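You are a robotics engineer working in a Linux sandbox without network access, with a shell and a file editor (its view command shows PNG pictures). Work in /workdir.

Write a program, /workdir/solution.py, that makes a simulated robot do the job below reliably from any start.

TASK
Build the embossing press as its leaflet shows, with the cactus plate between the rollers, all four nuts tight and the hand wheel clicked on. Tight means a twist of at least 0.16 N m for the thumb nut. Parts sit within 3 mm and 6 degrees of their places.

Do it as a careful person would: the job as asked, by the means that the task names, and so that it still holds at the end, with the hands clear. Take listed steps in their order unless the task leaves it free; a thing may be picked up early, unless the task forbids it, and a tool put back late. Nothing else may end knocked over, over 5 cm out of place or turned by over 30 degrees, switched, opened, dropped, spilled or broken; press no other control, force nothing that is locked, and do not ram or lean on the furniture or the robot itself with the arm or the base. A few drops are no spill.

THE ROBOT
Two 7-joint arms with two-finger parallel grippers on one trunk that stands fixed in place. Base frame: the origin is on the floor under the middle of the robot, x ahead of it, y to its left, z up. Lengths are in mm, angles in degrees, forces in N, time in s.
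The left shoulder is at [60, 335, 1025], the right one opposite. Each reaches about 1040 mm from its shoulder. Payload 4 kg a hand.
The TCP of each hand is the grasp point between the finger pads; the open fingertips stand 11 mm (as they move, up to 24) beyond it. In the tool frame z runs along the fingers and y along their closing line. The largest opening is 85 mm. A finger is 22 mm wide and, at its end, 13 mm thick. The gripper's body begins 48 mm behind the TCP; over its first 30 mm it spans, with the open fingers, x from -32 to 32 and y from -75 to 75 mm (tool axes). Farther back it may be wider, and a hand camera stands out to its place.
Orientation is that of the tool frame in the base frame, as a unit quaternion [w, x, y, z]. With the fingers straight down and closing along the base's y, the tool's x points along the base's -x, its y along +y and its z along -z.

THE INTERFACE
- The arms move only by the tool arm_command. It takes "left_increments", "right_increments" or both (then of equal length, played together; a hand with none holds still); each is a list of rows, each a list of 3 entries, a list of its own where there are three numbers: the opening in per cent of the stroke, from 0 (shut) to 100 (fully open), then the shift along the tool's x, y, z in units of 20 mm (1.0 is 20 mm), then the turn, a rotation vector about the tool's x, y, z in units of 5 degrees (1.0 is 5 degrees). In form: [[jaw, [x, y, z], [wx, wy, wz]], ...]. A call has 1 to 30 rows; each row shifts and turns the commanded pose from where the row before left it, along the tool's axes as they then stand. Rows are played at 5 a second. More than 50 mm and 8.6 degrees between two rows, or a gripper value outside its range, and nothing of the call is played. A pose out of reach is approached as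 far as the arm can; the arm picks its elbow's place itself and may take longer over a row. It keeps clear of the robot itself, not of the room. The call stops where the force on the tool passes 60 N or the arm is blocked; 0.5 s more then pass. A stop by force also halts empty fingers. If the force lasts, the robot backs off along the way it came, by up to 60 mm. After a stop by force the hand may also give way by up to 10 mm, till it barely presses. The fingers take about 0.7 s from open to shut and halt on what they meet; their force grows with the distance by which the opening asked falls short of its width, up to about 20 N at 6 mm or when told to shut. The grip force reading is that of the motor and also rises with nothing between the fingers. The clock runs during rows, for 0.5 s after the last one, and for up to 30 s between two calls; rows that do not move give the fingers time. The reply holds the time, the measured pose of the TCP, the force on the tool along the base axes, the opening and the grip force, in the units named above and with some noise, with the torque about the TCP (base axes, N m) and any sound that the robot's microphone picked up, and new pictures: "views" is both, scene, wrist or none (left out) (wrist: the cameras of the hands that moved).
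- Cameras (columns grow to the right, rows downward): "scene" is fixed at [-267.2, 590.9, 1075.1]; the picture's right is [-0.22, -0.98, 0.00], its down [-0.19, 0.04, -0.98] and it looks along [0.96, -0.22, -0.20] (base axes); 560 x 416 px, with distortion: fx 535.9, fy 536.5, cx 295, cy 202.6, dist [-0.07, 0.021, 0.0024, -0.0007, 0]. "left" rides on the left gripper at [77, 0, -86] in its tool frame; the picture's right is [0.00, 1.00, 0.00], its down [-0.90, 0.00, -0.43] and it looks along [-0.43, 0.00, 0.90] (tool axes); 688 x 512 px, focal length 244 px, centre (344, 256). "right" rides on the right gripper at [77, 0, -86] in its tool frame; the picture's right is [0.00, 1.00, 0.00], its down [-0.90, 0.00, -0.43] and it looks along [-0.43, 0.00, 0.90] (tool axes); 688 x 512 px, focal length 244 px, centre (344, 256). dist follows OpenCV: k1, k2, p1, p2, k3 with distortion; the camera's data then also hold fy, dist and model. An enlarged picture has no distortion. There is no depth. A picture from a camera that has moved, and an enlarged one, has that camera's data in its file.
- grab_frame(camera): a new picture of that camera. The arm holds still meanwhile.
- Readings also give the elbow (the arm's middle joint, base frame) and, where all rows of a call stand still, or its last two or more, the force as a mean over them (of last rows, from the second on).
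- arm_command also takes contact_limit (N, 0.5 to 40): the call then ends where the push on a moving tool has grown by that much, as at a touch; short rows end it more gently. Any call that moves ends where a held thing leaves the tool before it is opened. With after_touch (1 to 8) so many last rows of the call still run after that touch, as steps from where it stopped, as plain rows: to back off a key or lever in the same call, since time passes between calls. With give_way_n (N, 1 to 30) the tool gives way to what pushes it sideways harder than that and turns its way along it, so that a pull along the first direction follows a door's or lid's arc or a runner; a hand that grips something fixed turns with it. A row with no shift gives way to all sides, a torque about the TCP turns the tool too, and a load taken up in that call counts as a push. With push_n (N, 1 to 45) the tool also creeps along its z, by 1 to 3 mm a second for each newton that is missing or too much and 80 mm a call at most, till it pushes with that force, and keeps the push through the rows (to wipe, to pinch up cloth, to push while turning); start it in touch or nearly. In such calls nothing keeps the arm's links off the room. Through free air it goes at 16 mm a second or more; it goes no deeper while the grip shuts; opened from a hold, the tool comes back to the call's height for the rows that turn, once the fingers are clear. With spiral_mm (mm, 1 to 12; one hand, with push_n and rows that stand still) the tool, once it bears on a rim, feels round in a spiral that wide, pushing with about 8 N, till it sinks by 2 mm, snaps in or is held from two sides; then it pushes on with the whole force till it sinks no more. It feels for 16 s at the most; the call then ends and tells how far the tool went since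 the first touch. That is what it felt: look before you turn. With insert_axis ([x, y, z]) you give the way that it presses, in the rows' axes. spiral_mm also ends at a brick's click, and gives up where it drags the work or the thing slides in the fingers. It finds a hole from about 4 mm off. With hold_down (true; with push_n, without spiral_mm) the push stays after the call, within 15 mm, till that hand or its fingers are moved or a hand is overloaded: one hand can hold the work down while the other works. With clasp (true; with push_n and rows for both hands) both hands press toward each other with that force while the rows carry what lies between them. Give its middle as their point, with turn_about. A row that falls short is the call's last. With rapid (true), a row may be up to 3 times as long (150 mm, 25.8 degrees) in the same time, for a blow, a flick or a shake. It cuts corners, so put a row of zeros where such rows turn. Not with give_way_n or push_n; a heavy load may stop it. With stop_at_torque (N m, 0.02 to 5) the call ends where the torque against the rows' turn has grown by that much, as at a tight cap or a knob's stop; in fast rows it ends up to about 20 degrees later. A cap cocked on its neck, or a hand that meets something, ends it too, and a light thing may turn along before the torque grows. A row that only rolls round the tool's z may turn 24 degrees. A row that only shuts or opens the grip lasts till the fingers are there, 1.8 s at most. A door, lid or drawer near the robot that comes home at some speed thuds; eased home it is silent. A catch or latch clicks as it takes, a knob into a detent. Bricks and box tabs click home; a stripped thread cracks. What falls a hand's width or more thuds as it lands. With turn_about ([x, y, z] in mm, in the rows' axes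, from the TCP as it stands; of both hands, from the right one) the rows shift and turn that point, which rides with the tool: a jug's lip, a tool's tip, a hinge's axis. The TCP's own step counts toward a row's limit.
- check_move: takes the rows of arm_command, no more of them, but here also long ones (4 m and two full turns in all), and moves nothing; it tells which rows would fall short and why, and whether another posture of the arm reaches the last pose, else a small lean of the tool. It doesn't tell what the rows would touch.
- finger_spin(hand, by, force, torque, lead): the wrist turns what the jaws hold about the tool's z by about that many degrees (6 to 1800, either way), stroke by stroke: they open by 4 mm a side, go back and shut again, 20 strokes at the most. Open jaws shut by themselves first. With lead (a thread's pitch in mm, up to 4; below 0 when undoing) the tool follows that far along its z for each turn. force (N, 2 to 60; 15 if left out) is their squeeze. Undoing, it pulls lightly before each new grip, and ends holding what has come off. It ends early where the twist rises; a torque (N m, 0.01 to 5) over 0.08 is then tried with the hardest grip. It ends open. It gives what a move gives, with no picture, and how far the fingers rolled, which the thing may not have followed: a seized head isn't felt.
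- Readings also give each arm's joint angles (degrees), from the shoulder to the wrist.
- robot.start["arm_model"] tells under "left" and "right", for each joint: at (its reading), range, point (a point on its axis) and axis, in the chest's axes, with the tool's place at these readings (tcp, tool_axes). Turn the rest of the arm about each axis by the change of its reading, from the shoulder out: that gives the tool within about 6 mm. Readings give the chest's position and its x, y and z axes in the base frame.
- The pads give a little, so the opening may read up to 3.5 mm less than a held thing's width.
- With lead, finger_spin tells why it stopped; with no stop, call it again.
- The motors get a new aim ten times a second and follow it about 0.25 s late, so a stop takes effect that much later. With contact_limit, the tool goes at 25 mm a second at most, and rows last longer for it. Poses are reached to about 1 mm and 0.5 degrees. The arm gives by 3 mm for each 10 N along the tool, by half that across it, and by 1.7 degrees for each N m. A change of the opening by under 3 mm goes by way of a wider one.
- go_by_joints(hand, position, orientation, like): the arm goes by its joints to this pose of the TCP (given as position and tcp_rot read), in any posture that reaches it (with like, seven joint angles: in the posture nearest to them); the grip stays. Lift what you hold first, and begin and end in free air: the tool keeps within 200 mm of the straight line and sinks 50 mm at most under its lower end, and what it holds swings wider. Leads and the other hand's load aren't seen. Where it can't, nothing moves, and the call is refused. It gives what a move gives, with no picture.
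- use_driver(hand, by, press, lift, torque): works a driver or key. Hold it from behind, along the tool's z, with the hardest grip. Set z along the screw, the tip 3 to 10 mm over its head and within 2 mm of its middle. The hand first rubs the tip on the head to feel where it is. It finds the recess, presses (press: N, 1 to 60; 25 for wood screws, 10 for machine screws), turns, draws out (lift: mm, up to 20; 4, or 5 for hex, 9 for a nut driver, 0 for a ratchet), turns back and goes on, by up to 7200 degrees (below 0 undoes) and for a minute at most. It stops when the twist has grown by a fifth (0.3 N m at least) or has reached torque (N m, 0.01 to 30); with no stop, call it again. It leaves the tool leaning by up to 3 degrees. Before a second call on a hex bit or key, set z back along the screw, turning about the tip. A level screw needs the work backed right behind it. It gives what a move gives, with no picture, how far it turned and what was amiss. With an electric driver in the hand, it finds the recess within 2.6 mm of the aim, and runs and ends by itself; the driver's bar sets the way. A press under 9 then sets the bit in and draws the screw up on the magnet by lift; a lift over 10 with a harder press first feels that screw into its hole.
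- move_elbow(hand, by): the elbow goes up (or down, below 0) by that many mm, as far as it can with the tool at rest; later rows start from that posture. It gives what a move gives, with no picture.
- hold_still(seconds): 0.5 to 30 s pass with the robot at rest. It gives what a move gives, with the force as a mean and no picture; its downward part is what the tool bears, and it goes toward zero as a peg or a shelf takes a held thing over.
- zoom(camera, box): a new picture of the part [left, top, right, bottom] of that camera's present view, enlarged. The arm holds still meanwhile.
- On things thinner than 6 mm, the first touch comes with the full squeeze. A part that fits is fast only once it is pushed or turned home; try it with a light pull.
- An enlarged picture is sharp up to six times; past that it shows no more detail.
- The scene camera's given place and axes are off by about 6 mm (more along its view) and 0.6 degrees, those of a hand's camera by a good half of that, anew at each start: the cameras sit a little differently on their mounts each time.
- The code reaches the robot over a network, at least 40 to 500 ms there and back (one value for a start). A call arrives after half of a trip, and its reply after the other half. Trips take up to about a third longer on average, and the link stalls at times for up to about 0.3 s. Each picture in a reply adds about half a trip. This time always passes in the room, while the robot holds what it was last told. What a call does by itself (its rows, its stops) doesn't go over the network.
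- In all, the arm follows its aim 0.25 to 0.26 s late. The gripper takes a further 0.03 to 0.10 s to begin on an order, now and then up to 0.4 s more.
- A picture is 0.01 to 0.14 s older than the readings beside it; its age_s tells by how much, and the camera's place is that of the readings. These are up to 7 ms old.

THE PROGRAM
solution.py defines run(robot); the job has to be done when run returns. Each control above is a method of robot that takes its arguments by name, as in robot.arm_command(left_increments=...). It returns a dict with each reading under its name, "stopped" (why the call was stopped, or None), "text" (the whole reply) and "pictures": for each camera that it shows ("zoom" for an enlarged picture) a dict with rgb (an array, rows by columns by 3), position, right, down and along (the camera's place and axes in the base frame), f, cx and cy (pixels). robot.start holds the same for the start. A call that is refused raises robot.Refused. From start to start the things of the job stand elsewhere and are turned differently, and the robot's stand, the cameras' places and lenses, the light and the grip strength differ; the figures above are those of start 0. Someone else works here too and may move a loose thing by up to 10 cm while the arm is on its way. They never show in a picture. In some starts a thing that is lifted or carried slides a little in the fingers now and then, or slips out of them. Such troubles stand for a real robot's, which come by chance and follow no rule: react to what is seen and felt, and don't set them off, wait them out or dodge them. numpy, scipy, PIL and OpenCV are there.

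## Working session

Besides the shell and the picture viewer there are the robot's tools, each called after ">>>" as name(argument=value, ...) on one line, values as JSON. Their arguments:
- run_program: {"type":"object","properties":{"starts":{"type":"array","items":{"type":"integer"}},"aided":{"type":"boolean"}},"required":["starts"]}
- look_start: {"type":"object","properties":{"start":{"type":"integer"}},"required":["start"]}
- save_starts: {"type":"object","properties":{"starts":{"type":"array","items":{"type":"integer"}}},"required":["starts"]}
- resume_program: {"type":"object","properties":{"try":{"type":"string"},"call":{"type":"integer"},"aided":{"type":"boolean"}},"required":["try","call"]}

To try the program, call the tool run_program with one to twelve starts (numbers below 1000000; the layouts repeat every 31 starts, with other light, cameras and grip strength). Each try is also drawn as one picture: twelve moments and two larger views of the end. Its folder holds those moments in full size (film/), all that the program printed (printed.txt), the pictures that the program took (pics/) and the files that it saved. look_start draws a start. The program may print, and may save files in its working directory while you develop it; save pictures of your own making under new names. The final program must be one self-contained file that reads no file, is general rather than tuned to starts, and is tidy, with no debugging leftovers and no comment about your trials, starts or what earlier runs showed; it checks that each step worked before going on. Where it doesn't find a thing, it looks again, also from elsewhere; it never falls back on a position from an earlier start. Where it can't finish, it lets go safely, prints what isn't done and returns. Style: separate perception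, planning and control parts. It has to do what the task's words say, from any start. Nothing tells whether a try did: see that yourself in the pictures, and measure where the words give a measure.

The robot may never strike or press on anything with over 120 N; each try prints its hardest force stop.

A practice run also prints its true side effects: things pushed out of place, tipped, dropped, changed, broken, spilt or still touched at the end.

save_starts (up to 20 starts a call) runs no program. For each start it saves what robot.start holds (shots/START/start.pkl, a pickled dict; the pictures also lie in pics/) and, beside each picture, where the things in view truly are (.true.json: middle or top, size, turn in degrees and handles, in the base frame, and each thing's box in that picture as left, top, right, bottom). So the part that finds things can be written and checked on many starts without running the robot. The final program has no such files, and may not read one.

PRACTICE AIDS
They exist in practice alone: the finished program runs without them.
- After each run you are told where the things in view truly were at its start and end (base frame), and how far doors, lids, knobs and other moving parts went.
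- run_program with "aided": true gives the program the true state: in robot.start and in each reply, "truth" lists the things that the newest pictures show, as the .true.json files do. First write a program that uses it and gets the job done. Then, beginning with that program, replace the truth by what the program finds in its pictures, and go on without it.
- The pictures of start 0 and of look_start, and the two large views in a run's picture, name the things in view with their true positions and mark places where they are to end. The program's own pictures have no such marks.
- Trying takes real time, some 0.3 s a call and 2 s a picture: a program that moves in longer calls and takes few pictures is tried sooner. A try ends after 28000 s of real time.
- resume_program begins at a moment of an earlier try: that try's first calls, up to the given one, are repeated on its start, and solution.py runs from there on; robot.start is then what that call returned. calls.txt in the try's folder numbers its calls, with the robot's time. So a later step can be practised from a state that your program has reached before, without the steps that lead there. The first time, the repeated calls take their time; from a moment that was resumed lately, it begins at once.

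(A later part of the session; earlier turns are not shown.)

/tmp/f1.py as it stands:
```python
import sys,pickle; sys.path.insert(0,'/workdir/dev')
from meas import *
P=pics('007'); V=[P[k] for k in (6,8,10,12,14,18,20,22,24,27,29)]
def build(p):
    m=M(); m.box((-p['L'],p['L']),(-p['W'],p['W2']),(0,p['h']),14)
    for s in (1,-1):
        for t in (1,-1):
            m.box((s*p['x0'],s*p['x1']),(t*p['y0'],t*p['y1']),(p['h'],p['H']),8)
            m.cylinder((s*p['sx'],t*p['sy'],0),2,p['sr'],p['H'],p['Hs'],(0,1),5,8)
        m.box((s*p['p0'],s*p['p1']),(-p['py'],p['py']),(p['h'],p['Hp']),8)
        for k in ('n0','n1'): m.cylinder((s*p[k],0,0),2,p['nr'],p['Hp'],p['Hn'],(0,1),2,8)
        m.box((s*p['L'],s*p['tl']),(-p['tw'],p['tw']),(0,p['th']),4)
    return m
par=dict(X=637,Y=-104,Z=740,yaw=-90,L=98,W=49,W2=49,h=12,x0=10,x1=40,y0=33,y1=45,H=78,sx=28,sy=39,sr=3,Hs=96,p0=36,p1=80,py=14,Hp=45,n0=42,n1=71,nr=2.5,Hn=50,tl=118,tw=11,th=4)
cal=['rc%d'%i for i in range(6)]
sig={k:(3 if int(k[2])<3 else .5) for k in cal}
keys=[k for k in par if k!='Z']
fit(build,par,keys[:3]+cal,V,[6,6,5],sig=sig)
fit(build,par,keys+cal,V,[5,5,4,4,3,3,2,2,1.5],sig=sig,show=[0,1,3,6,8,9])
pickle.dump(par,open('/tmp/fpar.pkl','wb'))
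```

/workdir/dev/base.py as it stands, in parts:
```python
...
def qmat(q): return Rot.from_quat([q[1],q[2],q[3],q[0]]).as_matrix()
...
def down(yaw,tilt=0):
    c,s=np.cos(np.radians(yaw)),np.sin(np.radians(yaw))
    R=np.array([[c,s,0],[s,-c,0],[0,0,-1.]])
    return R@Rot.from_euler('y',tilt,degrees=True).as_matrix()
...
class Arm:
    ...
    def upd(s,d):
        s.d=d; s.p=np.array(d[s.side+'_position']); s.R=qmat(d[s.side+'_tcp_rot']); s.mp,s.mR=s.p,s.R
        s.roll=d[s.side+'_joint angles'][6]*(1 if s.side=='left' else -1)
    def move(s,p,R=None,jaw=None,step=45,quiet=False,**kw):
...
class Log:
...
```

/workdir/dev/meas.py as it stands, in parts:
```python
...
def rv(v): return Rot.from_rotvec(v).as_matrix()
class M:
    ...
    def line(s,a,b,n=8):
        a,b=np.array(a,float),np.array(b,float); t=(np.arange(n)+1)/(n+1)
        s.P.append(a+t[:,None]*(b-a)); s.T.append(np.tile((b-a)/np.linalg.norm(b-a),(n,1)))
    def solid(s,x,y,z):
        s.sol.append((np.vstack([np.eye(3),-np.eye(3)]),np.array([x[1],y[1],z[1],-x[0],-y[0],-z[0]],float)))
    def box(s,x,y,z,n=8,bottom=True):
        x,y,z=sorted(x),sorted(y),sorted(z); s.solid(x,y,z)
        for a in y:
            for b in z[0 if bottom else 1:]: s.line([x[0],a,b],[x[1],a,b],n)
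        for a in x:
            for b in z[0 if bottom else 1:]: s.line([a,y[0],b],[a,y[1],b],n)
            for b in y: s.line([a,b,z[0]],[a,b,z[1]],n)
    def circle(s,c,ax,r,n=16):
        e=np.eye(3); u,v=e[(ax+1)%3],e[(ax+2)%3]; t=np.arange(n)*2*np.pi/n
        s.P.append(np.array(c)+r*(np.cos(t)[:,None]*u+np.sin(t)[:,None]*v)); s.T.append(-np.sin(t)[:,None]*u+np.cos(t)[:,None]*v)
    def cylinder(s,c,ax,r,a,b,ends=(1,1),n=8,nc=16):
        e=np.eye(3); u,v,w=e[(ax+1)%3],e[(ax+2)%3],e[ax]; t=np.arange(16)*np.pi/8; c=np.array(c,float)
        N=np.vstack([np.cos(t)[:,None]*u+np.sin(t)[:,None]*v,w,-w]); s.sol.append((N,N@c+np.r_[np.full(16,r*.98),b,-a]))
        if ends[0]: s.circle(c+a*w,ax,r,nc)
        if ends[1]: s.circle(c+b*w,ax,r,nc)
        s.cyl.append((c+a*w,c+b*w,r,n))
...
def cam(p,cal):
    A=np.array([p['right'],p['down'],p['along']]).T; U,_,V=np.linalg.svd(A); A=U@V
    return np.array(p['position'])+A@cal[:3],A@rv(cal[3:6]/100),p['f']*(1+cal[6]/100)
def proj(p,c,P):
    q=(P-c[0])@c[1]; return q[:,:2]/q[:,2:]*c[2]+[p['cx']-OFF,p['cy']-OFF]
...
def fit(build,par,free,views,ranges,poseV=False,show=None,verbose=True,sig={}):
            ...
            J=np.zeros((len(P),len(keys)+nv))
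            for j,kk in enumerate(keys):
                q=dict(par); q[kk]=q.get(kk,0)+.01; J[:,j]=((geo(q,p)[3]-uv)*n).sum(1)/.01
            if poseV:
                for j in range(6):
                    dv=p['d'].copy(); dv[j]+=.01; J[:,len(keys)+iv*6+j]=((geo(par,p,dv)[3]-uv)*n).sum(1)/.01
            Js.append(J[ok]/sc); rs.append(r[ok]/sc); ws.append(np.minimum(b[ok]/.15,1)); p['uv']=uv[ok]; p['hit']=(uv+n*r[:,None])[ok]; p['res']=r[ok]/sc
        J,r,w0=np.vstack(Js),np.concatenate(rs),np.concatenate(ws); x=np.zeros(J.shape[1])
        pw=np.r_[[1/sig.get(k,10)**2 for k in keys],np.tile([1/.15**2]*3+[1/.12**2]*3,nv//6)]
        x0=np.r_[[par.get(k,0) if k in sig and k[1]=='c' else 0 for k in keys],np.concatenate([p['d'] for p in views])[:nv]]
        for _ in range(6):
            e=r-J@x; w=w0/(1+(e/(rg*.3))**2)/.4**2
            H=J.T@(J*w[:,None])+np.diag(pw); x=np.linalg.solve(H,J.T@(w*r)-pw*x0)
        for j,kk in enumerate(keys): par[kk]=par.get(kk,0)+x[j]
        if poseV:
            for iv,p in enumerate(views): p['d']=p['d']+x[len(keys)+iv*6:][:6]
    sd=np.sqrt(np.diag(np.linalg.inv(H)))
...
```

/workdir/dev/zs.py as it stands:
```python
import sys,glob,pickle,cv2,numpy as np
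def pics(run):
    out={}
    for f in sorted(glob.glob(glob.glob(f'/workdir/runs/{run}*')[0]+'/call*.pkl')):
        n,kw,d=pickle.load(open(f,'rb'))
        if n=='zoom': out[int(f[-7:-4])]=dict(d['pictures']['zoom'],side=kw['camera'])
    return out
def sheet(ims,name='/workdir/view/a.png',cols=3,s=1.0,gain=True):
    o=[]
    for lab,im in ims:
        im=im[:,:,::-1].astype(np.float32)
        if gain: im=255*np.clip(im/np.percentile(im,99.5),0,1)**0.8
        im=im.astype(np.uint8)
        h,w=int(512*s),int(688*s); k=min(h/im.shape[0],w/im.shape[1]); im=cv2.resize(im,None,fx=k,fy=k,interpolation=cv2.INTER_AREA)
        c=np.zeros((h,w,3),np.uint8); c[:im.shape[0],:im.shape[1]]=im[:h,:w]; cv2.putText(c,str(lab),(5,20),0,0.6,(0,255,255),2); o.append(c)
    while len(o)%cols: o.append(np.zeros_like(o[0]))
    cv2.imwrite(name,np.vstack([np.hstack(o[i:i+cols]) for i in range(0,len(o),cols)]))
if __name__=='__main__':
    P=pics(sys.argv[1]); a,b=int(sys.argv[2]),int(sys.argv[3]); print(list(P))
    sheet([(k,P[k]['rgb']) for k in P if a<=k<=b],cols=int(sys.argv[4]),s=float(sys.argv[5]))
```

```bash
cd /workdir; cat runs/008_start2/out.txt; cat > /tmp/g.py <<'E'
import sys; sys.path.insert(0,'/workdir/dev')
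from meas import *
P=pics('008'); ref=None
gx,gy=np.meshgrid(np.arange(720,780,.15),np.arange(-150,-50,.15)); G=np.c_[gx.ravel(),gy.ravel(),np.full(gx.size,762.)]
for k,p in P.items():
    uv=proj(p,cam(p,np.zeros(7)),G).astype(np.float32); im=cv2.remap(p['rgb'][...,2].astype(np.float32),uv[:,0].reshape(gx.shape),uv[:,1].reshape(gx.shape),1,borderMode=1)
    if ref is None: ref=im
    print(k,np.round(np.array(cv2.phaseCorrelate(ref.copy(),im,cv2.createHanningWindow(im.shape[::-1],5))[0])*.15,2))
E
python3 /tmp/g.py
```

```text
left [ 330.  400. 1100.] err [-0.3 -2.2 -1.1] 0.4 [474.  84. -86.] -88.5 
right [ 560. -200. 1000.] err [-0.3 -0.6  2. ] 0.33 [591.  76.  -5.] -7.6 
right [ 640. -100.  900.] err [3.1 0.9 2. ] 0.34 [652.  74.  22.] 16.5 
right [ 640. -100.  900.] err [-1.9 -2.4 -1.7] 0.58 [652.  74.  22.] 16.9 
back [  3.   3. -13.] [ 636.3 -101.1  898. ] [ 713.9 -100.4  983.6] [-0.4295 -0.0091 -0.903 ]
back [ 2. 11. -8.] [636.5 -99.  898. ] [713.4 -99.1 983.8] [-0.431  -0.0099 -0.9023]
back [10. -8.  6.] [636.3 -99.9 896.2] [ 713.2 -102.1  982.3] [-0.4307 -0.0099 -0.9025]
back [-13.   6.  -0.] [ 638.1 -101.5  898.3] [ 714.5 -102.8  983.1] [-0.43   -0.0101 -0.9028]
back [-12.   1.   7.] [ 636.5 -101.4  897.2] [ 713.2 -101.2  983.2] [-0.4303 -0.0103 -0.9027]
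back [-11.   8.   5.] [ 637.1 -100.9  898.3] [ 713.1 -100.4  984.8] [-0.4298 -0.0097 -0.9029]
back [  5. -13.   2.] [636.4 -99.4 897.7] [712.3 -99.  983.1] [-0.43   -0.0076 -0.9029]
back [12.  6. -3.] [636.1 -99.5 898.1] [ 714.3 -101.   983.8] [-0.4285 -0.0084 -0.9035]
steps 0 1 [[-3.8, 0.4, -2.2], [-3.5, -1.8, -2.7], [-3.2, -1.4, -1.9], [-3.2, -1.4, -1.7], [1.1, -2.0, -2.5], [1.1, -2.0, -2.4], [1.2, -0.6, -3.0]]
steps 0 -1 [[-0.4, 0.1, -2.5], [-0.3, 0.2, -2.2], [-0.3, 0.2, -2.2], [0.7, -0.2, -0.6], [-0.7, 0.4, -1.6], [-0.7, -0.3, -1.8], [-2.7, -0.7, -2.6]]
steps 1 1 [[-2.6, -0.8, -2.0], [-2.9, -0.9, -2.9], [-2.3, -2.2, -1.4], [-3.0, -2.1, -3.1], [-3.0, -2.1, -3.2], [-3.2, -4.6, -4.1], [-3.3, -5.0, -3.2]]
steps 1 -1 [[-4.0, -3.7, -2.1], [-4.0, -3.8, -2.0], [-2.4, -1.8, -1.8], [-2.4, -1.9, -1.8], [-2.4, -1.8, -1.8], [-2.6, -3.0, -1.6], [-4.3, -1.2, -2.9]]
hold [[-2.5, -1.4, -2.7], [-2.5, -1.3, -2.5], [-2.5, -1.3, -2.6], [-2.5, -1.3, -2.5], [-2.5, -1.3, -2.5], [-2.5, -1.3, -2.5], [-2.5, -1.3, -2.6], [-2.5, -1.3, -2.6], [-2.5, -1.3, -2.5]]
down [[-2.4, -0.6, -8.0], [-2.2, -0.6, -14.3], [-1.9, -2.4, -20.2], [-2.4, -0.2, -27.0], [-0.5, -1.6, -33.0]]
[-2.6 -1.2 -3.3]
down [[-1.1, -2.2, -9.0], [-1.6, -0.8, -14.0], [-3.9, -0.9, -19.3], [-2.5, -1.2, -27.0], [-2.8, 0.3, -32.2]]
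[-0.2 -1.6 -4.1]
7 [0.   0.08]
9 [-0.14  0.29]
11 [ 0.33 -1.46]
13 [ 0.48 -1.51]
15 [ 0.07 -0.86]
17 [ 0.27 -0.43]
19 [-1.26  0.76]
21 [ 1.24 -0.74]
```

```bash
cd /workdir; python3 - <<'E'
import pickle,numpy as np,sys
sys.path.insert(0,'dev')
from base import *
for i in list(range(4,50)):
    n,kw,d=pickle.load(open(f'runs/008_start2/call{i:03d}.pkl','rb'))
    if n=='zoom':
        c=d['pictures']['zoom']; A=np.array([c['right'],c['down'],c['along']]).T; R=A@np.array([[0,1,0],[-.9025,0,-.4307],[-.4307,0,.9025]])
        print('   zoom tcp',np.round(c['position']-R@[77,0,-86],1),np.round(Rot.from_matrix(down(0).T@R).as_rotvec(degrees=True),2),c['age_s'],list(d.keys())); continue
    R=qmat(d['right_tcp_rot'])
    print(i,d['t'],d['right_position'],np.round(Rot.from_matrix(down(0).T@R).as_rotvec(degrees=True),2),d['right_joint angles'])
E
```

```text
4 17.0 [643.1, -99.1, 902.0] [ 0.23  0.23 -0.11] [25.7, 50.1, 10.5, 55.6, -8.5, 74.7, -16.5]
5 18.8 [638.1, -102.4, 898.3] [-0.57  0.   -0.11] [26.2, 49.9, 10.8, 56.6, -8.1, 74.3, -16.9]
6 20.4 [636.3, -101.1, 898.0] [-0.57  0.   -0.11] [26.3, 49.7, 10.7, 57.1, -8.0, 74.0, -17.0]
   zoom tcp [ 637.  -101.4  897.5] [-0.49  0.07 -0.18] 0.024 ['stopped', 'text', '5.33 times; it has an f, cx and cy of its own', 'pictures']
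8 22.4 [636.5, -99.0, 898.0] [-0.57  0.   -0.11] [26.4, 49.7, 10.6, 57.3, -7.9, 73.8, -17.1]
   zoom tcp [ 636.4 -100.2  897.8] [-0.54 -0.02 -0.19] 0.023 ['stopped', 'text', '5.33 times; it has an f, cx and cy of its own', 'pictures']
10 24.4 [636.3, -99.9, 896.2] [-0.57  0.11 -0.11] [26.3, 49.5, 10.5, 57.7, -7.8, 73.5, -17.0]
   zoom tcp [ 636.2 -103.1  896.3] [-0.55  0.   -0.16] 0.052 ['stopped', 'text', '5.33 times; it has an f, cx and cy of its own', 'pictures']
12 26.4 [638.1, -101.5, 898.3] [-0.57  0.   -0.11] [26.1, 49.7, 10.4, 57.2, -7.8, 73.8, -17.0]
   zoom tcp [ 637.6 -103.9  897. ] [-0.54  0.04 -0.23] 0.048 ['stopped', 'text', '5.33 times; it has an f, cx and cy of its own', 'pictures']
14 28.4 [636.5, -101.4, 897.2] [-0.57  0.   -0.11] [26.2, 49.7, 10.4, 57.4, -7.7, 73.7, -17.1]
   zoom tcp [ 636.2 -102.3  897.2] [-0.54  0.03 -0.24] 0.037 ['stopped', 'text', '5.33 times; it has an f, cx and cy of its own', 'pictures']
16 30.4 [637.1, -100.9, 898.3] [-0.57  0.   -0.11] [26.2, 49.6, 10.3, 57.3, -7.7, 73.9, -17.2]
   zoom tcp [ 636.2 -101.4  898.7] [-0.53  0.06 -0.19] 0.046 ['stopped', 'text', '5.33 times; it has an f, cx and cy of its own', 'pictures']
18 32.4 [636.4, -99.4, 897.7] [-0.57  0.   -0.11] [26.2, 49.8, 10.2, 57.1, -7.6, 73.9, -17.3]
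   zoom tcp [635.4 -99.8 897. ] [-0.41  0.05 -0.14] 0.035 ['stopped', 'text', '5.33 times; it has an f, cx and cy of its own', 'pictures']
20 34.5 [636.1, -99.5, 898.1] [-0.57  0.11 -0.11] [26.2, 49.6, 10.2, 57.4, -7.6, 73.7, -17.2]
   zoom tcp [ 637.5 -101.9  897.6] [-0.45  0.14 -0.17] 0.031 ['stopped', 'text', '5.33 times; it has an f, cx and cy of its own', 'pictures']
22 36.1 [636.2, -99.6, 897.8] [-0.57  0.   -0.11] [26.1, 49.7, 10.2, 57.3, -7.6, 73.7, -17.2]
23 37.2 [636.5, -101.8, 897.3] [-0.57  0.   -0.11] [26.0, 49.7, 10.2, 57.3, -7.6, 73.8, -17.1]
24 38.4 [636.8, -101.4, 898.1] [-0.57  0.   -0.11] [26.0, 49.9, 10.2, 57.0, -7.6, 73.9, -17.1]
25 39.6 [636.8, -101.4, 898.3] [-0.57  0.   -0.11] [26.0, 49.8, 10.2, 57.0, -7.6, 73.9, -17.1]
26 40.8 [641.1, -102.0, 897.5] [-0.57  0.   -0.11] [25.9, 50.1, 10.2, 56.4, -7.6, 74.2, -17.1]
27 42.0 [641.1, -102.0, 897.6] [-0.57  0.   -0.11] [25.9, 50.1, 10.2, 56.4, -7.6, 74.2, -17.1]
28 43.2 [641.2, -100.6, 897.0] [-0.57  0.   -0.11] [25.9, 50.3, 10.2, 56.1, -7.6, 74.4, -17.1]
29 44.4 [639.6, -99.9, 897.5] [-0.57  0.   -0.11] [25.9, 50.1, 10.1, 56.4, -7.6, 74.3, -17.1]
30 45.5 [639.7, -99.8, 897.8] [-0.57  0.   -0.11] [25.9, 50.1, 10.1, 56.4, -7.6, 74.2, -17.1]
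31 46.7 [639.7, -99.8, 897.8] [-0.57  0.   -0.11] [25.9, 50.1, 10.1, 56.4, -7.6, 74.2, -17.1]
32 47.9 [640.7, -100.2, 899.4] [-0.57  0.   -0.11] [25.9, 50.0, 10.1, 56.3, -7.6, 74.4, -17.1]
33 49.1 [639.3, -99.6, 898.4] [-0.57  0.   -0.11] [26.0, 49.9, 10.1, 56.7, -7.6, 74.2, -17.2]
34 50.3 [639.3, -100.3, 898.2] [-0.57  0.   -0.11] [26.0, 49.9, 10.1, 56.7, -7.6, 74.1, -17.2]
35 51.5 [637.3, -100.7, 897.4] [-0.57  0.   -0.11] [26.0, 49.7, 10.1, 57.1, -7.6, 73.9, -17.1]
36 52.7 [637.4, -100.8, 898.0] [-0.57  0.   -0.11] [26.0, 49.6, 10.1, 57.4, -7.5, 73.7, -17.1]
37 53.9 [637.1, -100.9, 897.1] [-0.57  0.   -0.11] [26.0, 49.7, 10.1, 57.5, -7.5, 73.6, -17.1]
38 55.0 [637.7, -102.2, 898.6] [-0.57  0.   -0.11] [25.9, 49.6, 10.1, 57.4, -7.5, 73.7, -17.0]
39 56.2 [637.0, -102.1, 896.9] [-0.57  0.   -0.11] [26.0, 49.5, 10.1, 57.7, -7.5, 73.6, -17.0]
40 57.4 [637.0, -102.1, 896.8] [-0.57  0.   -0.11] [26.0, 49.5, 10.1, 57.7, -7.5, 73.6, -17.0]
41 58.6 [636.8, -104.6, 895.9] [-0.57  0.   -0.11] [25.9, 49.3, 10.1, 58.0, -7.5, 73.4, -16.9]
42 59.8 [636.7, -105.0, 896.8] [-0.57  0.   -0.11] [25.8, 49.3, 10.1, 57.9, -7.5, 73.5, -16.8]
43 61.0 [636.0, -103.7, 897.9] [-0.57  0.   -0.11] [25.9, 49.5, 10.1, 57.6, -7.5, 73.6, -16.9]
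44 62.2 [636.0, -103.8, 898.0] [-0.57  0.   -0.11] [25.9, 49.5, 10.1, 57.6, -7.5, 73.6, -16.9]
45 63.4 [637.6, -101.8, 898.2] [-0.57  0.   -0.11] [26.0, 49.5, 10.1, 57.6, -7.5, 73.6, -17.0]
46 64.6 [637.6, -101.9, 898.2] [-0.57  0.   -0.11] [25.9, 49.5, 10.1, 57.6, -7.5, 73.6, -17.0]
47 65.8 [637.6, -101.8, 898.2] [-0.57  0.   -0.11] [26.0, 49.5, 10.1, 57.6, -7.5, 73.6, -17.0]
48 67.0 [637.4, -103.0, 898.4] [-0.57  0.   -0.11] [25.9, 49.6, 10.1, 57.5, -7.5, 73.6, -17.0]
49 68.2 [635.7, -101.2, 897.1] [-0.57  0.   -0.11] [26.1, 49.6, 10.1, 57.5, -7.5, 73.6, -17.2]
```

```bash
cd /workdir; grep -E "^(chest|left_position)" runs/008_start2/log.txt | sed -n 10,45p | paste - - - ; cat dev/base.py > solution.py; cat >> solution.py <<'E'
def run(robot):
    robot=Log(robot)
    L=Arm(robot,'left'); A=Arm(robot,'right')
    L.move([330,400,1100],down(100))
    A.move([560,-200,1000],down(20))
    P=np.array([640,-100,900.]); R=down(0)
    A.move(P,R)
    rng=np.random.default_rng(0); out=open('out.txt','a')
    def raw(rows,**kw):
        d=robot.arm_command(right_increments=rows,**kw); A.upd(d); return d
    Z=[100,[0,0,0],[0,0,0]]
    for k in range(6):
        v=rng.normal(size=3); v*=.7/np.linalg.norm(v)
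        if k<3: raw([[100,v.tolist(),[0,0,0]],Z,[100,(-v).tolist(),[0,0,0]],Z])
        else: raw([[100,(v/4).tolist(),[0,0,0]]]*4+[[100,(-v/4).tolist(),[0,0,0]]]*4+[Z]*5)
        print('move',A.p,A.d['t'],file=out)
        for j in range(3):
            z=robot.zoom(camera='right',box=[280,60,408,156]); c=z['pictures']['zoom']
            R=np.array([c['right'],c['down'],c['along']]).T@np.array([[0,1,0],[-.9025,0,-.4307],[-.4307,0,.9025]])
            print('   ',robot._n,np.round(c['position']-R@[77,0,-86],1),c['age_s'],file=out,flush=True)
        for j in range(2):
            A.upd(robot.hold_still(seconds=.5)); print('   hold',A.p,A.d['t'],file=out)
E
```

```text
left_position: [329.7, 397.8, 1098.9]	chest position: [0.0, 0.7, 1024.3]	chest axes: [[1.0, 0.0, 0.0], [0.0, 1.0, 0.0], [0.0, 0.0, 1.0]]
left_position: [329.7, 397.8, 1099.0]	chest position: [0.0, 0.7, 1024.3]	chest axes: [[1.0, 0.0, 0.0], [0.0, 1.0, 0.0], [0.0, 0.0, 1.0]]
left_position: [329.7, 397.8, 1098.9]	chest position: [0.0, 0.7, 1024.3]	chest axes: [[1.0, 0.0, 0.0], [0.0, 1.0, 0.0], [0.0, 0.0, 1.0]]
left_position: [329.7, 397.8, 1098.9]	chest position: [0.0, 0.7, 1024.3]	chest axes: [[1.0, 0.0, 0.0], [0.0, 1.0, 0.0], [0.0, 0.0, 1.0]]
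left_position: [329.7, 397.8, 1098.9]	chest position: [0.0, 0.7, 1024.3]	chest axes: [[1.0, 0.0, 0.0], [0.0, 1.0, 0.0], [0.0, 0.0, 1.0]]
left_position: [329.7, 397.8, 1099.0]	chest position: [0.0, 0.7, 1024.3]	chest axes: [[1.0, 0.0, 0.0], [0.0, 1.0, 0.0], [0.0, 0.0, 1.0]]
left_position: [329.7, 397.9, 1098.9]	chest position: [0.0, 0.7, 1024.3]	chest axes: [[1.0, 0.0, 0.0], [0.0, 1.0, 0.0], [0.0, 0.0, 1.0]]
left_position: [329.7, 397.9, 1098.9]	chest position: [0.0, 0.7, 1024.3]	chest axes: [[1.0, 0.0, 0.0], [0.0, 1.0, 0.0], [0.0, 0.0, 1.0]]
left_position: [329.7, 397.9, 1098.9]	chest position: [0.0, 0.7, 1024.3]	chest axes: [[1.0, 0.0, 0.0], [0.0, 1.0, 0.0], [0.0, 0.0, 1.0]]
left_position: [329.7, 397.9, 1098.9]	chest position: [0.0, 0.7, 1024.3]	chest axes: [[1.0, 0.0, 0.0], [0.0, 1.0, 0.0], [0.0, 0.0, 1.0]]
left_position: [329.7, 397.9, 1098.9]	chest position: [0.0, 0.7, 1024.3]	chest axes: [[1.0, 0.0, 0.0], [0.0, 1.0, 0.0], [0.0, 0.0, 1.0]]
left_position: [329.7, 397.8, 1098.9]	chest position: [0.0, 0.7, 1024.3]	chest axes: [[1.0, 0.0, 0.0], [0.0, 1.0, 0.0], [0.0, 0.0, 1.0]]
```

>>> run_program(starts=[2])

```text
start 2: the program ran to its end; ended at 56 s after 40 calls; force stops 0; side effects: none; picture: runs/009_start2/film.png
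truly, at the start (base frame, mm): brass bearing block middle [584.0, -446.0, 756.0], turned -171.0 degrees; brass bearing block middle [587.0, -288.0, 756.0], turned -115.0 degrees; brass bearing block middle [576.0, -223.0, 756.0], turned -27.0 degrees; brass bearing block middle [824.0, -444.0, 756.0], turned 160.0 degrees; steel roller middle [583.0, 94.0, 761.0], turned -76.0 degrees; black roller middle [576.0, 160.0, 761.0], turned -76.0 degrees; cactus embossing plate middle [750.0, -100.0, 759.0], turned -90.0 degrees; feed table middle [909.0, 178.0, 743.0], turned -116.0 degrees; yellow cap bar middle [672.0, -269.0, 751.0], turned 172.0 degrees; feed table middle [686.0, -284.0, 743.0], turned -77.0 degrees; yellow cap bar middle [547.0, -82.0, 745.0], turned 137.0 degrees; thumb nut middle [682.0, 207.0, 747.0], turned 5.0 degrees; thumb nut middle [756.0, 133.0, 747.0], turned -21.0 degrees; thumb nut middle [751.0, 224.0, 747.0], turned -4.0 degrees; thumb nut middle [692.0, 99.0, 747.0], turned 12.0 degrees; red hand wheel middle [667.0, -429.0, 771.0], turned -117.0 degrees
truly, at the end (base frame, mm): brass bearing block middle [584.0, -446.0, 756.0], turned -171.0 degrees; brass bearing block middle [587.0, -288.0, 756.0], turned -115.0 degrees; brass bearing block middle [576.0, -223.0, 756.0], turned -27.0 degrees; brass bearing block middle [824.0, -444.0, 756.0], turned 160.0 degrees; steel roller middle [583.0, 94.0, 761.0], turned -76.0 degrees; black roller middle [576.0, 160.0, 761.0], turned -76.0 degrees; cactus embossing plate middle [750.0, -100.0, 759.0], turned -90.0 degrees; feed table middle [909.0, 178.0, 743.0], turned -116.0 degrees; yellow cap bar middle [672.0, -269.0, 751.0], turned 172.0 degrees; feed table middle [686.0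, -284.0, 743.0], turned -77.0 degrees; yellow cap bar middle [547.0, -82.0, 745.0], turned 137.0 degrees; thumb nut middle [682.0, 207.0, 747.0], turned 5.0 degrees; thumb nut middle [756.0, 133.0, 747.0], turned -21.0 degrees; thumb nut middle [751.0, 224.0, 747.0], turned -4.0 degrees; thumb nut middle [692.0, 99.0, 747.0], turned 12.0 degrees; red hand wheel middle [667.0, -429.0, 771.0], turned -117.0 degrees
```

```bash
cd /workdir; cat runs/009_start2/out.txt; sed -i 's/008/009/' /tmp/g.py; python3 /tmp/g.py
```

```text
left [ 330.  400. 1100.] err [-0.6 -2.1 -0.3] 0.23 [474.  84. -86.] -88.2 
right [ 560. -200. 1000.] err [-1.3  0.2  2.7] 0.26 [591.  76.  -5.] -7.8 
right [ 640. -100.  900.] err [ 4.6 -1.2  1. ] 0.23 [652.  74.  22.] 16.7 
move [ 642.7 -100.6  900.7] 19.4
    6 [ 640.4 -101.8  901.1] 0.024
    7 [ 640.5 -101.9  901.1] 0.034
    8 [ 640.5 -101.9  901.2] 0.044
   hold [ 642.7 -100.6  900.8] 21.9
   hold [ 642.7 -100.6  900.8] 23.2
move [ 642.3 -100.   900.8] 24.8
    12 [ 640.5 -100.3  901. ] 0.029
    13 [ 640.5 -100.2  900.9] 0.045
    14 [ 640.5 -100.2  900.9] 0.022
   hold [642.3 -99.9 900.8] 27.4
   hold [642.3 -99.9 900.8] 28.7
move [640.4 -99.9 899.9] 30.2
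    18 [641.  -99.8 899.3] 0.036
    19 [641.  -99.8 899.1] 0.023
    20 [641.  -99.9 899.1] 0.029
   hold [ 640.5 -100.1  899.7] 32.8
   hold [ 640.5 -100.1  899.7] 34.1
move [ 641.3 -101.3  900.2] 37.5
    24 [ 640.5 -101.2  899.5] 0.037
    25 [ 640.5 -101.3  899.4] 0.053
    26 [ 640.4 -101.3  899.4] 0.03
   hold [ 641.3 -101.3  900.1] 40.1
   hold [ 641.3 -101.3  900.1] 41.4
move [ 641.6 -100.7  900.2] 44.8
    30 [ 642.  -101.9  900.4] 0.054
    31 [ 642.  -101.9  900.3] 0.03
    32 [ 641.9 -101.9  900.3] 0.04
   hold [ 641.6 -100.8  900.1] 47.3
   hold [ 641.6 -100.7  900.1] 48.6
move [641.2 -99.6 900.3] 52.0
    36 [ 639.2 -101.4  900.3] 0.031
    37 [ 639.2 -101.4  900.2] 0.024
    38 [ 639.2 -101.4  900.2] 0.044
   hold [641.2 -99.6 900.2] 54.6
   hold [641.2 -99.6 900.2] 55.9
6 [-0.    0.08]
7 [-0.03 -0.01]
8 [-0.04  0.01]
12 [1.21 0.48]
13 [1.22 0.57]
14 [1.24 0.55]
18 [2.17 0.92]
19 [2.16 0.91]
20 [2.18 0.84]
24 [1.55 0.38]
25 [1.57 0.3 ]
26 [1.55 0.29]
30 [1.59 0.15]
31 [1.59 0.14]
32 [1.6  0.16]
36 [ 0.93 -0.34]
37 [ 0.92 -0.35]
38 [ 0.93 -0.35]
```

```bash
cd /workdir; sed -i 's|np.tile(\[1/.15\*\*2\]\*3+\[1/.12\*\*2\]\*3|np.tile([1/.7**2]*3+[1/.06**2]*3|' dev/meas.py; cat > /tmp/f4.py <<'E'
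exec(open('/tmp/f1.py').read().split("fit(build")[0])
par=pickle.load(open('/tmp/fpar3.pkl','rb')); par['rc6']=0; par['Z']=740
b0=build
def build(p):
    m=b0(p); n=len(m.P); m.box((p['ax']-85,p['ax']+85),(p['ay']-26,p['ay']+26),(16,22),25); m.sol.pop()
    for i in range(n,len(m.P)):
        m.P[i]=(m.P[i]-[p['ax'],p['ay'],0])@rv([0,0,np.radians(p['aa'])]).T+[p['ax'],p['ay'],0]
        if m.P[i][0,2]<21.9: m.P[i]=m.P[i]+1000
    return m
par.update(ax=0,ay=115,aa=0); keys+=['ax','ay','aa']
fit(build,par,keys+cal,V,[2.5]*4+[1.5]*4+[1]*2,sig=sig,poseV=True)
for p in V: print(np.round(p['d'],2),round(float(np.median(abs(p['res']))),2))
pickle.dump(par,open('/tmp/fpar4.pkl','wb'))
E
time python3 /tmp/f4.py; python3 dev/zs.py 007 40 52 4 0.72
```

```text
X=634.89 Y=-100.89 yaw=-90.07 L=99.45 W=50.14 W2=50.60 h=10.02 x0=10.54 x1=41.81 y0=34.28 y1=45.75 H=74.73 sx=29.05 sy=40.02 sr=2.98 Hs=95.70 p0=36.44 p1=79.54 py=13.67 Hp=42.96 n0=44.02 n1=71.99 nr=1.67 Hn=48.62 tl=119.72 tw=11.64 th=4.46 ax=0.09 ay=114.77 aa=0.08 rc0=-1.03 rc1=-0.28 rc2=-3.23 rc3=-0.48 rc4=-0.47 rc5=-0.56 | med 0.165 7092
[-0.4  -1.15  0.38  0.01 -0.03  0.01] 0.17
[-0.73  0.43  0.21  0.02 -0.01  0.  ] 0.16
[ 0.45  0.72 -0.29 -0.02  0.02  0.09] 0.21
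[-0.02 -0.4  -0.15  0.09  0.02 -0.03] 0.19
[ 0.36 -0.    0.66  0.04  0.03  0.01] 0.18
[-0.33 -0.13  0.17 -0.06 -0.06 -0.01] 0.19
[-0.33 -0.03 -0.62  0.02  0.02 -0.1 ] 0.16
[ 1.07 -0.1  -0.15  0.02  0.01  0.03] 0.15
[ 0.55  0.22 -0.54 -0.11  0.02 -0.01] 0.18
[ 0.3   0.95 -0.11 -0.03 -0.03 -0.  ] 0.15
[-0.98 -0.52  0.27  0.02  0.01 -0.01] 0.14
[6, 8, 10, 12, 14, 18, 20, 22, 24, 27, 29, 40, 42, 44, 46, 48, 50, 52, 54, 56, 59, 65, 67, 69, 72, 74, 78, 80, 82, 85, 87, 89, 90]
real	0m25.588s
user	0m26.421s
sys	0m0.676s
```

View /workdir/view/a.png

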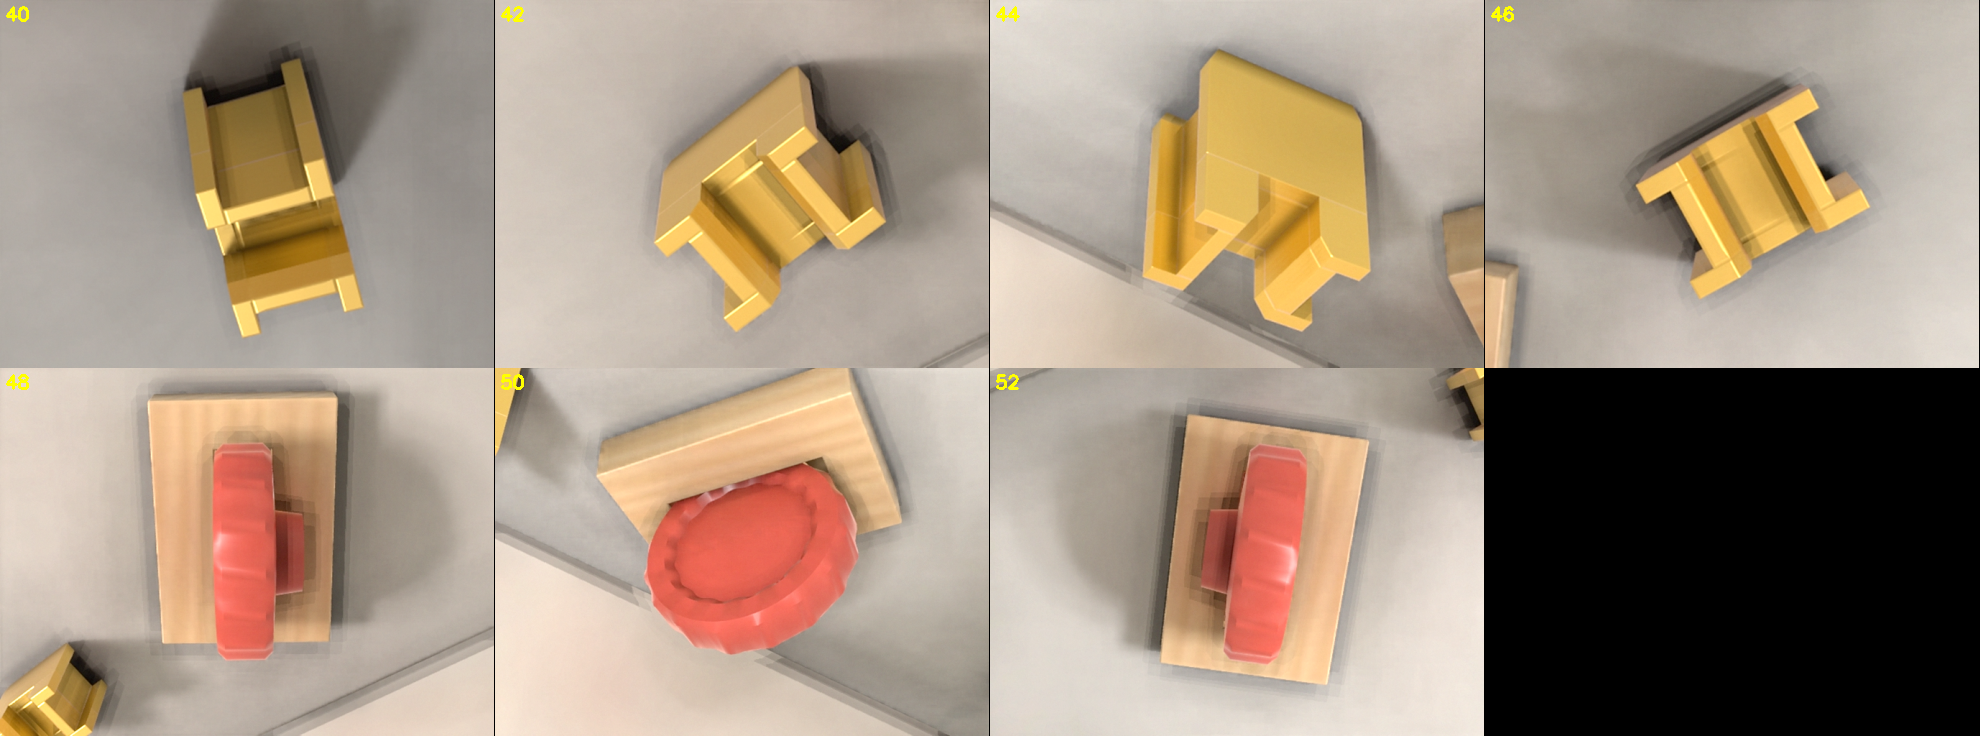

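```bash
cd /workdir; cat > /tmp/p1.py <<'E'
import sys,pickle; sys.path.insert(0,'/workdir/dev')
from meas import *
import meas
P=pics('007'); fp=pickle.load(open('/tmp/fpar4.pkl','rb')); cal={k:v for k,v in fp.items() if k[:2]=='rc'}
ims=[]
def go(build,par,ids,fixed=(),rg=[3,3,2,2,1.5,1,1,.7],show=2):
    V=[dict(P[k]) for k in ids]; par.update(cal)
    fit(build,par,['X','Y','yaw'],V,rg[:2],poseV=True,verbose=False)
    fit(build,par,[k for k in par if k not in cal and k not in fixed and k!='Z'],V,rg,poseV=True)
    for p in V[:show]:
        im=p['rgb'].astype(np.float32); im=(255*np.clip(im/np.percentile(im,99.5),0,1)**.8).astype(np.uint8)
        for u in p['uv']: cv2.circle(im,tuple(np.round(u*16).astype(int)),20,(255,0,255),-1,cv2.LINE_AA,4)
        ims.append(('',im))
def block(p):
    m=M()
    for s in (1,-1):
        for t in (1,-1):
            m.solid(sorted((s*p['nx'],s*14)),sorted((t*p['fy'],t*9.5)),(3,29))
            m.line((s*14,t*9.5,4),(s*14,t*9.5,32)); m.line((s*14,t*p['fy'],4),(s*14,t*p['fy'],32))
            m.line((s*14,t*p['fy'],32),(s*14,t*9.5,32),3); m.line((s*p['wx'],t*p['fy'],32),(s*14,t*p['fy'],32),3)
            m.line((s*p['cx'],t*9.5,32),(s*14,t*9.5,32),5); m.line((s*p['nx'],t*9.5,p['nz']),(s*p['nx'],t*9.5,p['cz']),5)
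            m.line((s*p['cx'],t*9.5,32),(s*p['nx'],t*9.5,p['cz']),3)
            m.line((s*14,t*9.5,p['bz']),(s*p['bx'],t*p['by'],0),3)
        m.line((s*p['wx'],-p['fy'],32),(s*p['wx'],p['fy'],32)); m.line((s*p['cx'],-9.5,32),(s*p['cx'],9.5,32)); m.line((s*p['nx'],-9.5,p['cz']),(s*p['nx'],9.5,p['cz']))
        m.line((-p['nx'],s*9.5,p['nz']),(p['nx'],s*9.5,p['nz'])); m.line((-p['bx'],s*p['by'],0),(p['bx'],s*p['by'],0))
        m.solid(sorted((s*p['nx'],s*p['wx'])),(-9.5,9.5),(3,29))
    m.solid((-10,10),(-9.5,9.5),(3,21))
    return m
go(block,dict(X=584,Y=-446,Z=740,yaw=-171,nx=5.4,fy=6.5,wx=10,cx=7.4,nz=21,cz=29,bz=4,bx=12.5,by=8.5),[44,42,46,40],rg=[1.5,1.5,1,1,.7,.7,.5,.5])
def wheel(p):
    m=M(); m.cylinder((0,0,p['zc']),1,p['R'],p['a'],p['b'],(0,0),n=6); m.circle((0,p['a'],p['zc']),1,p['R2'],40); m.circle((0,p['b'],p['zc']),1,p['R2'],40)
    m.cylinder((0,0,p['zc']),1,p['r'],p['b'],p['c'],(0,1),nc=30); m.box((-35,35),(p['o']-25,p['o']+25),(0,14)); return m
go(wheel,dict(X=667,Y=-429,Z=740,yaw=-117,zc=31,R=27.5,R2=26,a=-11,b=3,c=11,r=12,o=0),[48,50,52],fixed=['c'])
def bar(p):
    m=M(); m.box((-42,42),(-8,8),(6,16)); 
    for s in (1,-1): m.circle((s*p['hx'],0,16),2,p['r'])
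    return m
go(bar,dict(X=672,Y=-269,Z=740,yaw=172,hx=29,r=3.7),[54,56,59],rg=[2,2,1,1,.7],show=0)
def ft(p):
    m=M(); m.box((-40,40),(-27,27),(0,6)); m.circle((p['hx'],0,6),2,p['r'],24); return m
go(ft,dict(X=686,Y=-284,Z=740,yaw=-77,hx=14,r=3.5),[54,56,59],rg=[2,2,1,1,.7],show=0)
cal={'lc%d'%i:0 for i in range(6)}
def cr(p):
    m=M(); m.box((-65,65),(-50,50),(0,p['h']),14)
    for n,s in (('s',1),('k',-1)):
        c=(s*p['d'],0,p['z']); o=p[n+'o']
        m.cylinder(c,1,13,o-p['b'],o+p['b'],(0,0)); 
        for t in (1,-1): m.circle((s*p['d'],o+t*p['b2'],p['z']),1,p['r2'],24)
        m.cylinder(c,1,p['j'],o+p['b'],o+p[n+'e'],(0,1)); m.cylinder(c,1,p['j'],o-p[n+'f'],o-p['b'],(1,0))
        if s==1: m.cylinder(c,1,p['tr'],o-p['t'],o-p['sf'],(0,0)); m.circle((s*p['d'],o-p['t2'],p['z']),1,p['tr2'],12)
        for t in (1,-1): m.box((s*p['d']+t*p['c0'],s*p['d']+t*p['c1']),(-p['cl'],p['cl']),(p['h'],14),5)
    return m
V=[dict(P[k]) for k in (65,67,69,72,74,89)]
par=dict(X=579,Y=127,Z=740,yaw=-76,h=7,d=33,z=21,so=0,ko=0,b=27,b2=28,r2=12,j=5,se=53,ke=53,sf=55,kf=53,tr=4,t=70,t2=72,tr2=3,c0=11,c1=16,cl=15)
lc=['lc%d'%i for i in range(6)]; sig={k:(3 if int(k[2])<3 else .5) for k in lc}
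fit(cr,par,['X','Y','yaw']+lc,V,[5,4,3,3],poseV=True,sig=sig)
fit(cr,par,[k for k in par if k!='Z'],V,[4,3,3,2,2,1.5,1.5,1,1],poseV=True,sig=sig)
for p in V[::5]:
    im=p['rgb'].astype(np.float32); im=(255*np.clip(im/np.percentile(im,99.5),0,1)**.8).astype(np.uint8)
    for u in p['uv']: cv2.circle(im,tuple(np.round(u*16).astype(int)),20,(255,0,255),-1,cv2.LINE_AA,4)
    ims.append(('',im))
cal={k:par[k] for k in lc}
def nut(p):
    m=M(); m.cylinder((0,0,0),2,p['R'],0,13,(0,0)); m.circle((0,0,14),2,p['r2'],30); m.circle((0,0,14),2,p['r'],20); m.circle((0,0,p['zb']),2,p['R'],30); return m
go(nut,dict(X=692,Y=99,Z=740,yaw=0,R=12,r2=11,r=3.2,zb=1),[78,80,82,85,87],rg=[2,2,1,1,.7,.5],show=0)
sheet(ims,gain=False)
E
time python3 /tmp/p1.py
```

```text
X=584.05 Y=-446.98 yaw=-170.70 nx=5.27 fy=6.38 wx=10.02 cx=7.20 nz=21.63 cz=29.05 bz=2.99 bx=12.57 by=9.36 | med 0.049 696
X=667.01 Y=-428.06 yaw=-117.40 zc=32.69 R=26.14 R2=26.28 a=-10.59 b=3.50 r=12.04 o=-0.93 | med 0.124 315
X=673.03 Y=-270.31 yaw=171.81 hx=29.11 r=3.61 | med 0.065 275
X=687.09 Y=-285.61 yaw=-76.97 hx=13.83 r=3.51 | med 0.089 247
X=583.02 Y=127.09 yaw=-77.12 lc0=-0.71 lc1=3.58 lc2=-1.68 lc3=1.89 lc4=0.10 lc5=1.92 | med 0.512 2156
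X=583.93 Y=127.54 yaw=-76.81 h=8.45 d=33.02 z=21.66 so=-0.15 ko=-0.15 b=27.00 b2=30.06 r2=10.99 j=5.02 se=53.18 ke=53.15 sf=56.13 kf=52.69 tr=3.95 t=70.00 t2=71.89 tr2=2.84 c0=11.28 c1=16.20 cl=15.00 lc0=-0.84 lc1=1.01 lc2=-2.54 lc3=0.88 lc4=-0.04 lc5=1.17 | med 0.171 2235
X=691.38 Y=99.10 yaw=-0.37 R=11.70 r2=11.88 r=3.37 zb=4.36 | med 0.134 370
real	0m13.432s
user	0m14.428s
sys	0m0.432s
```

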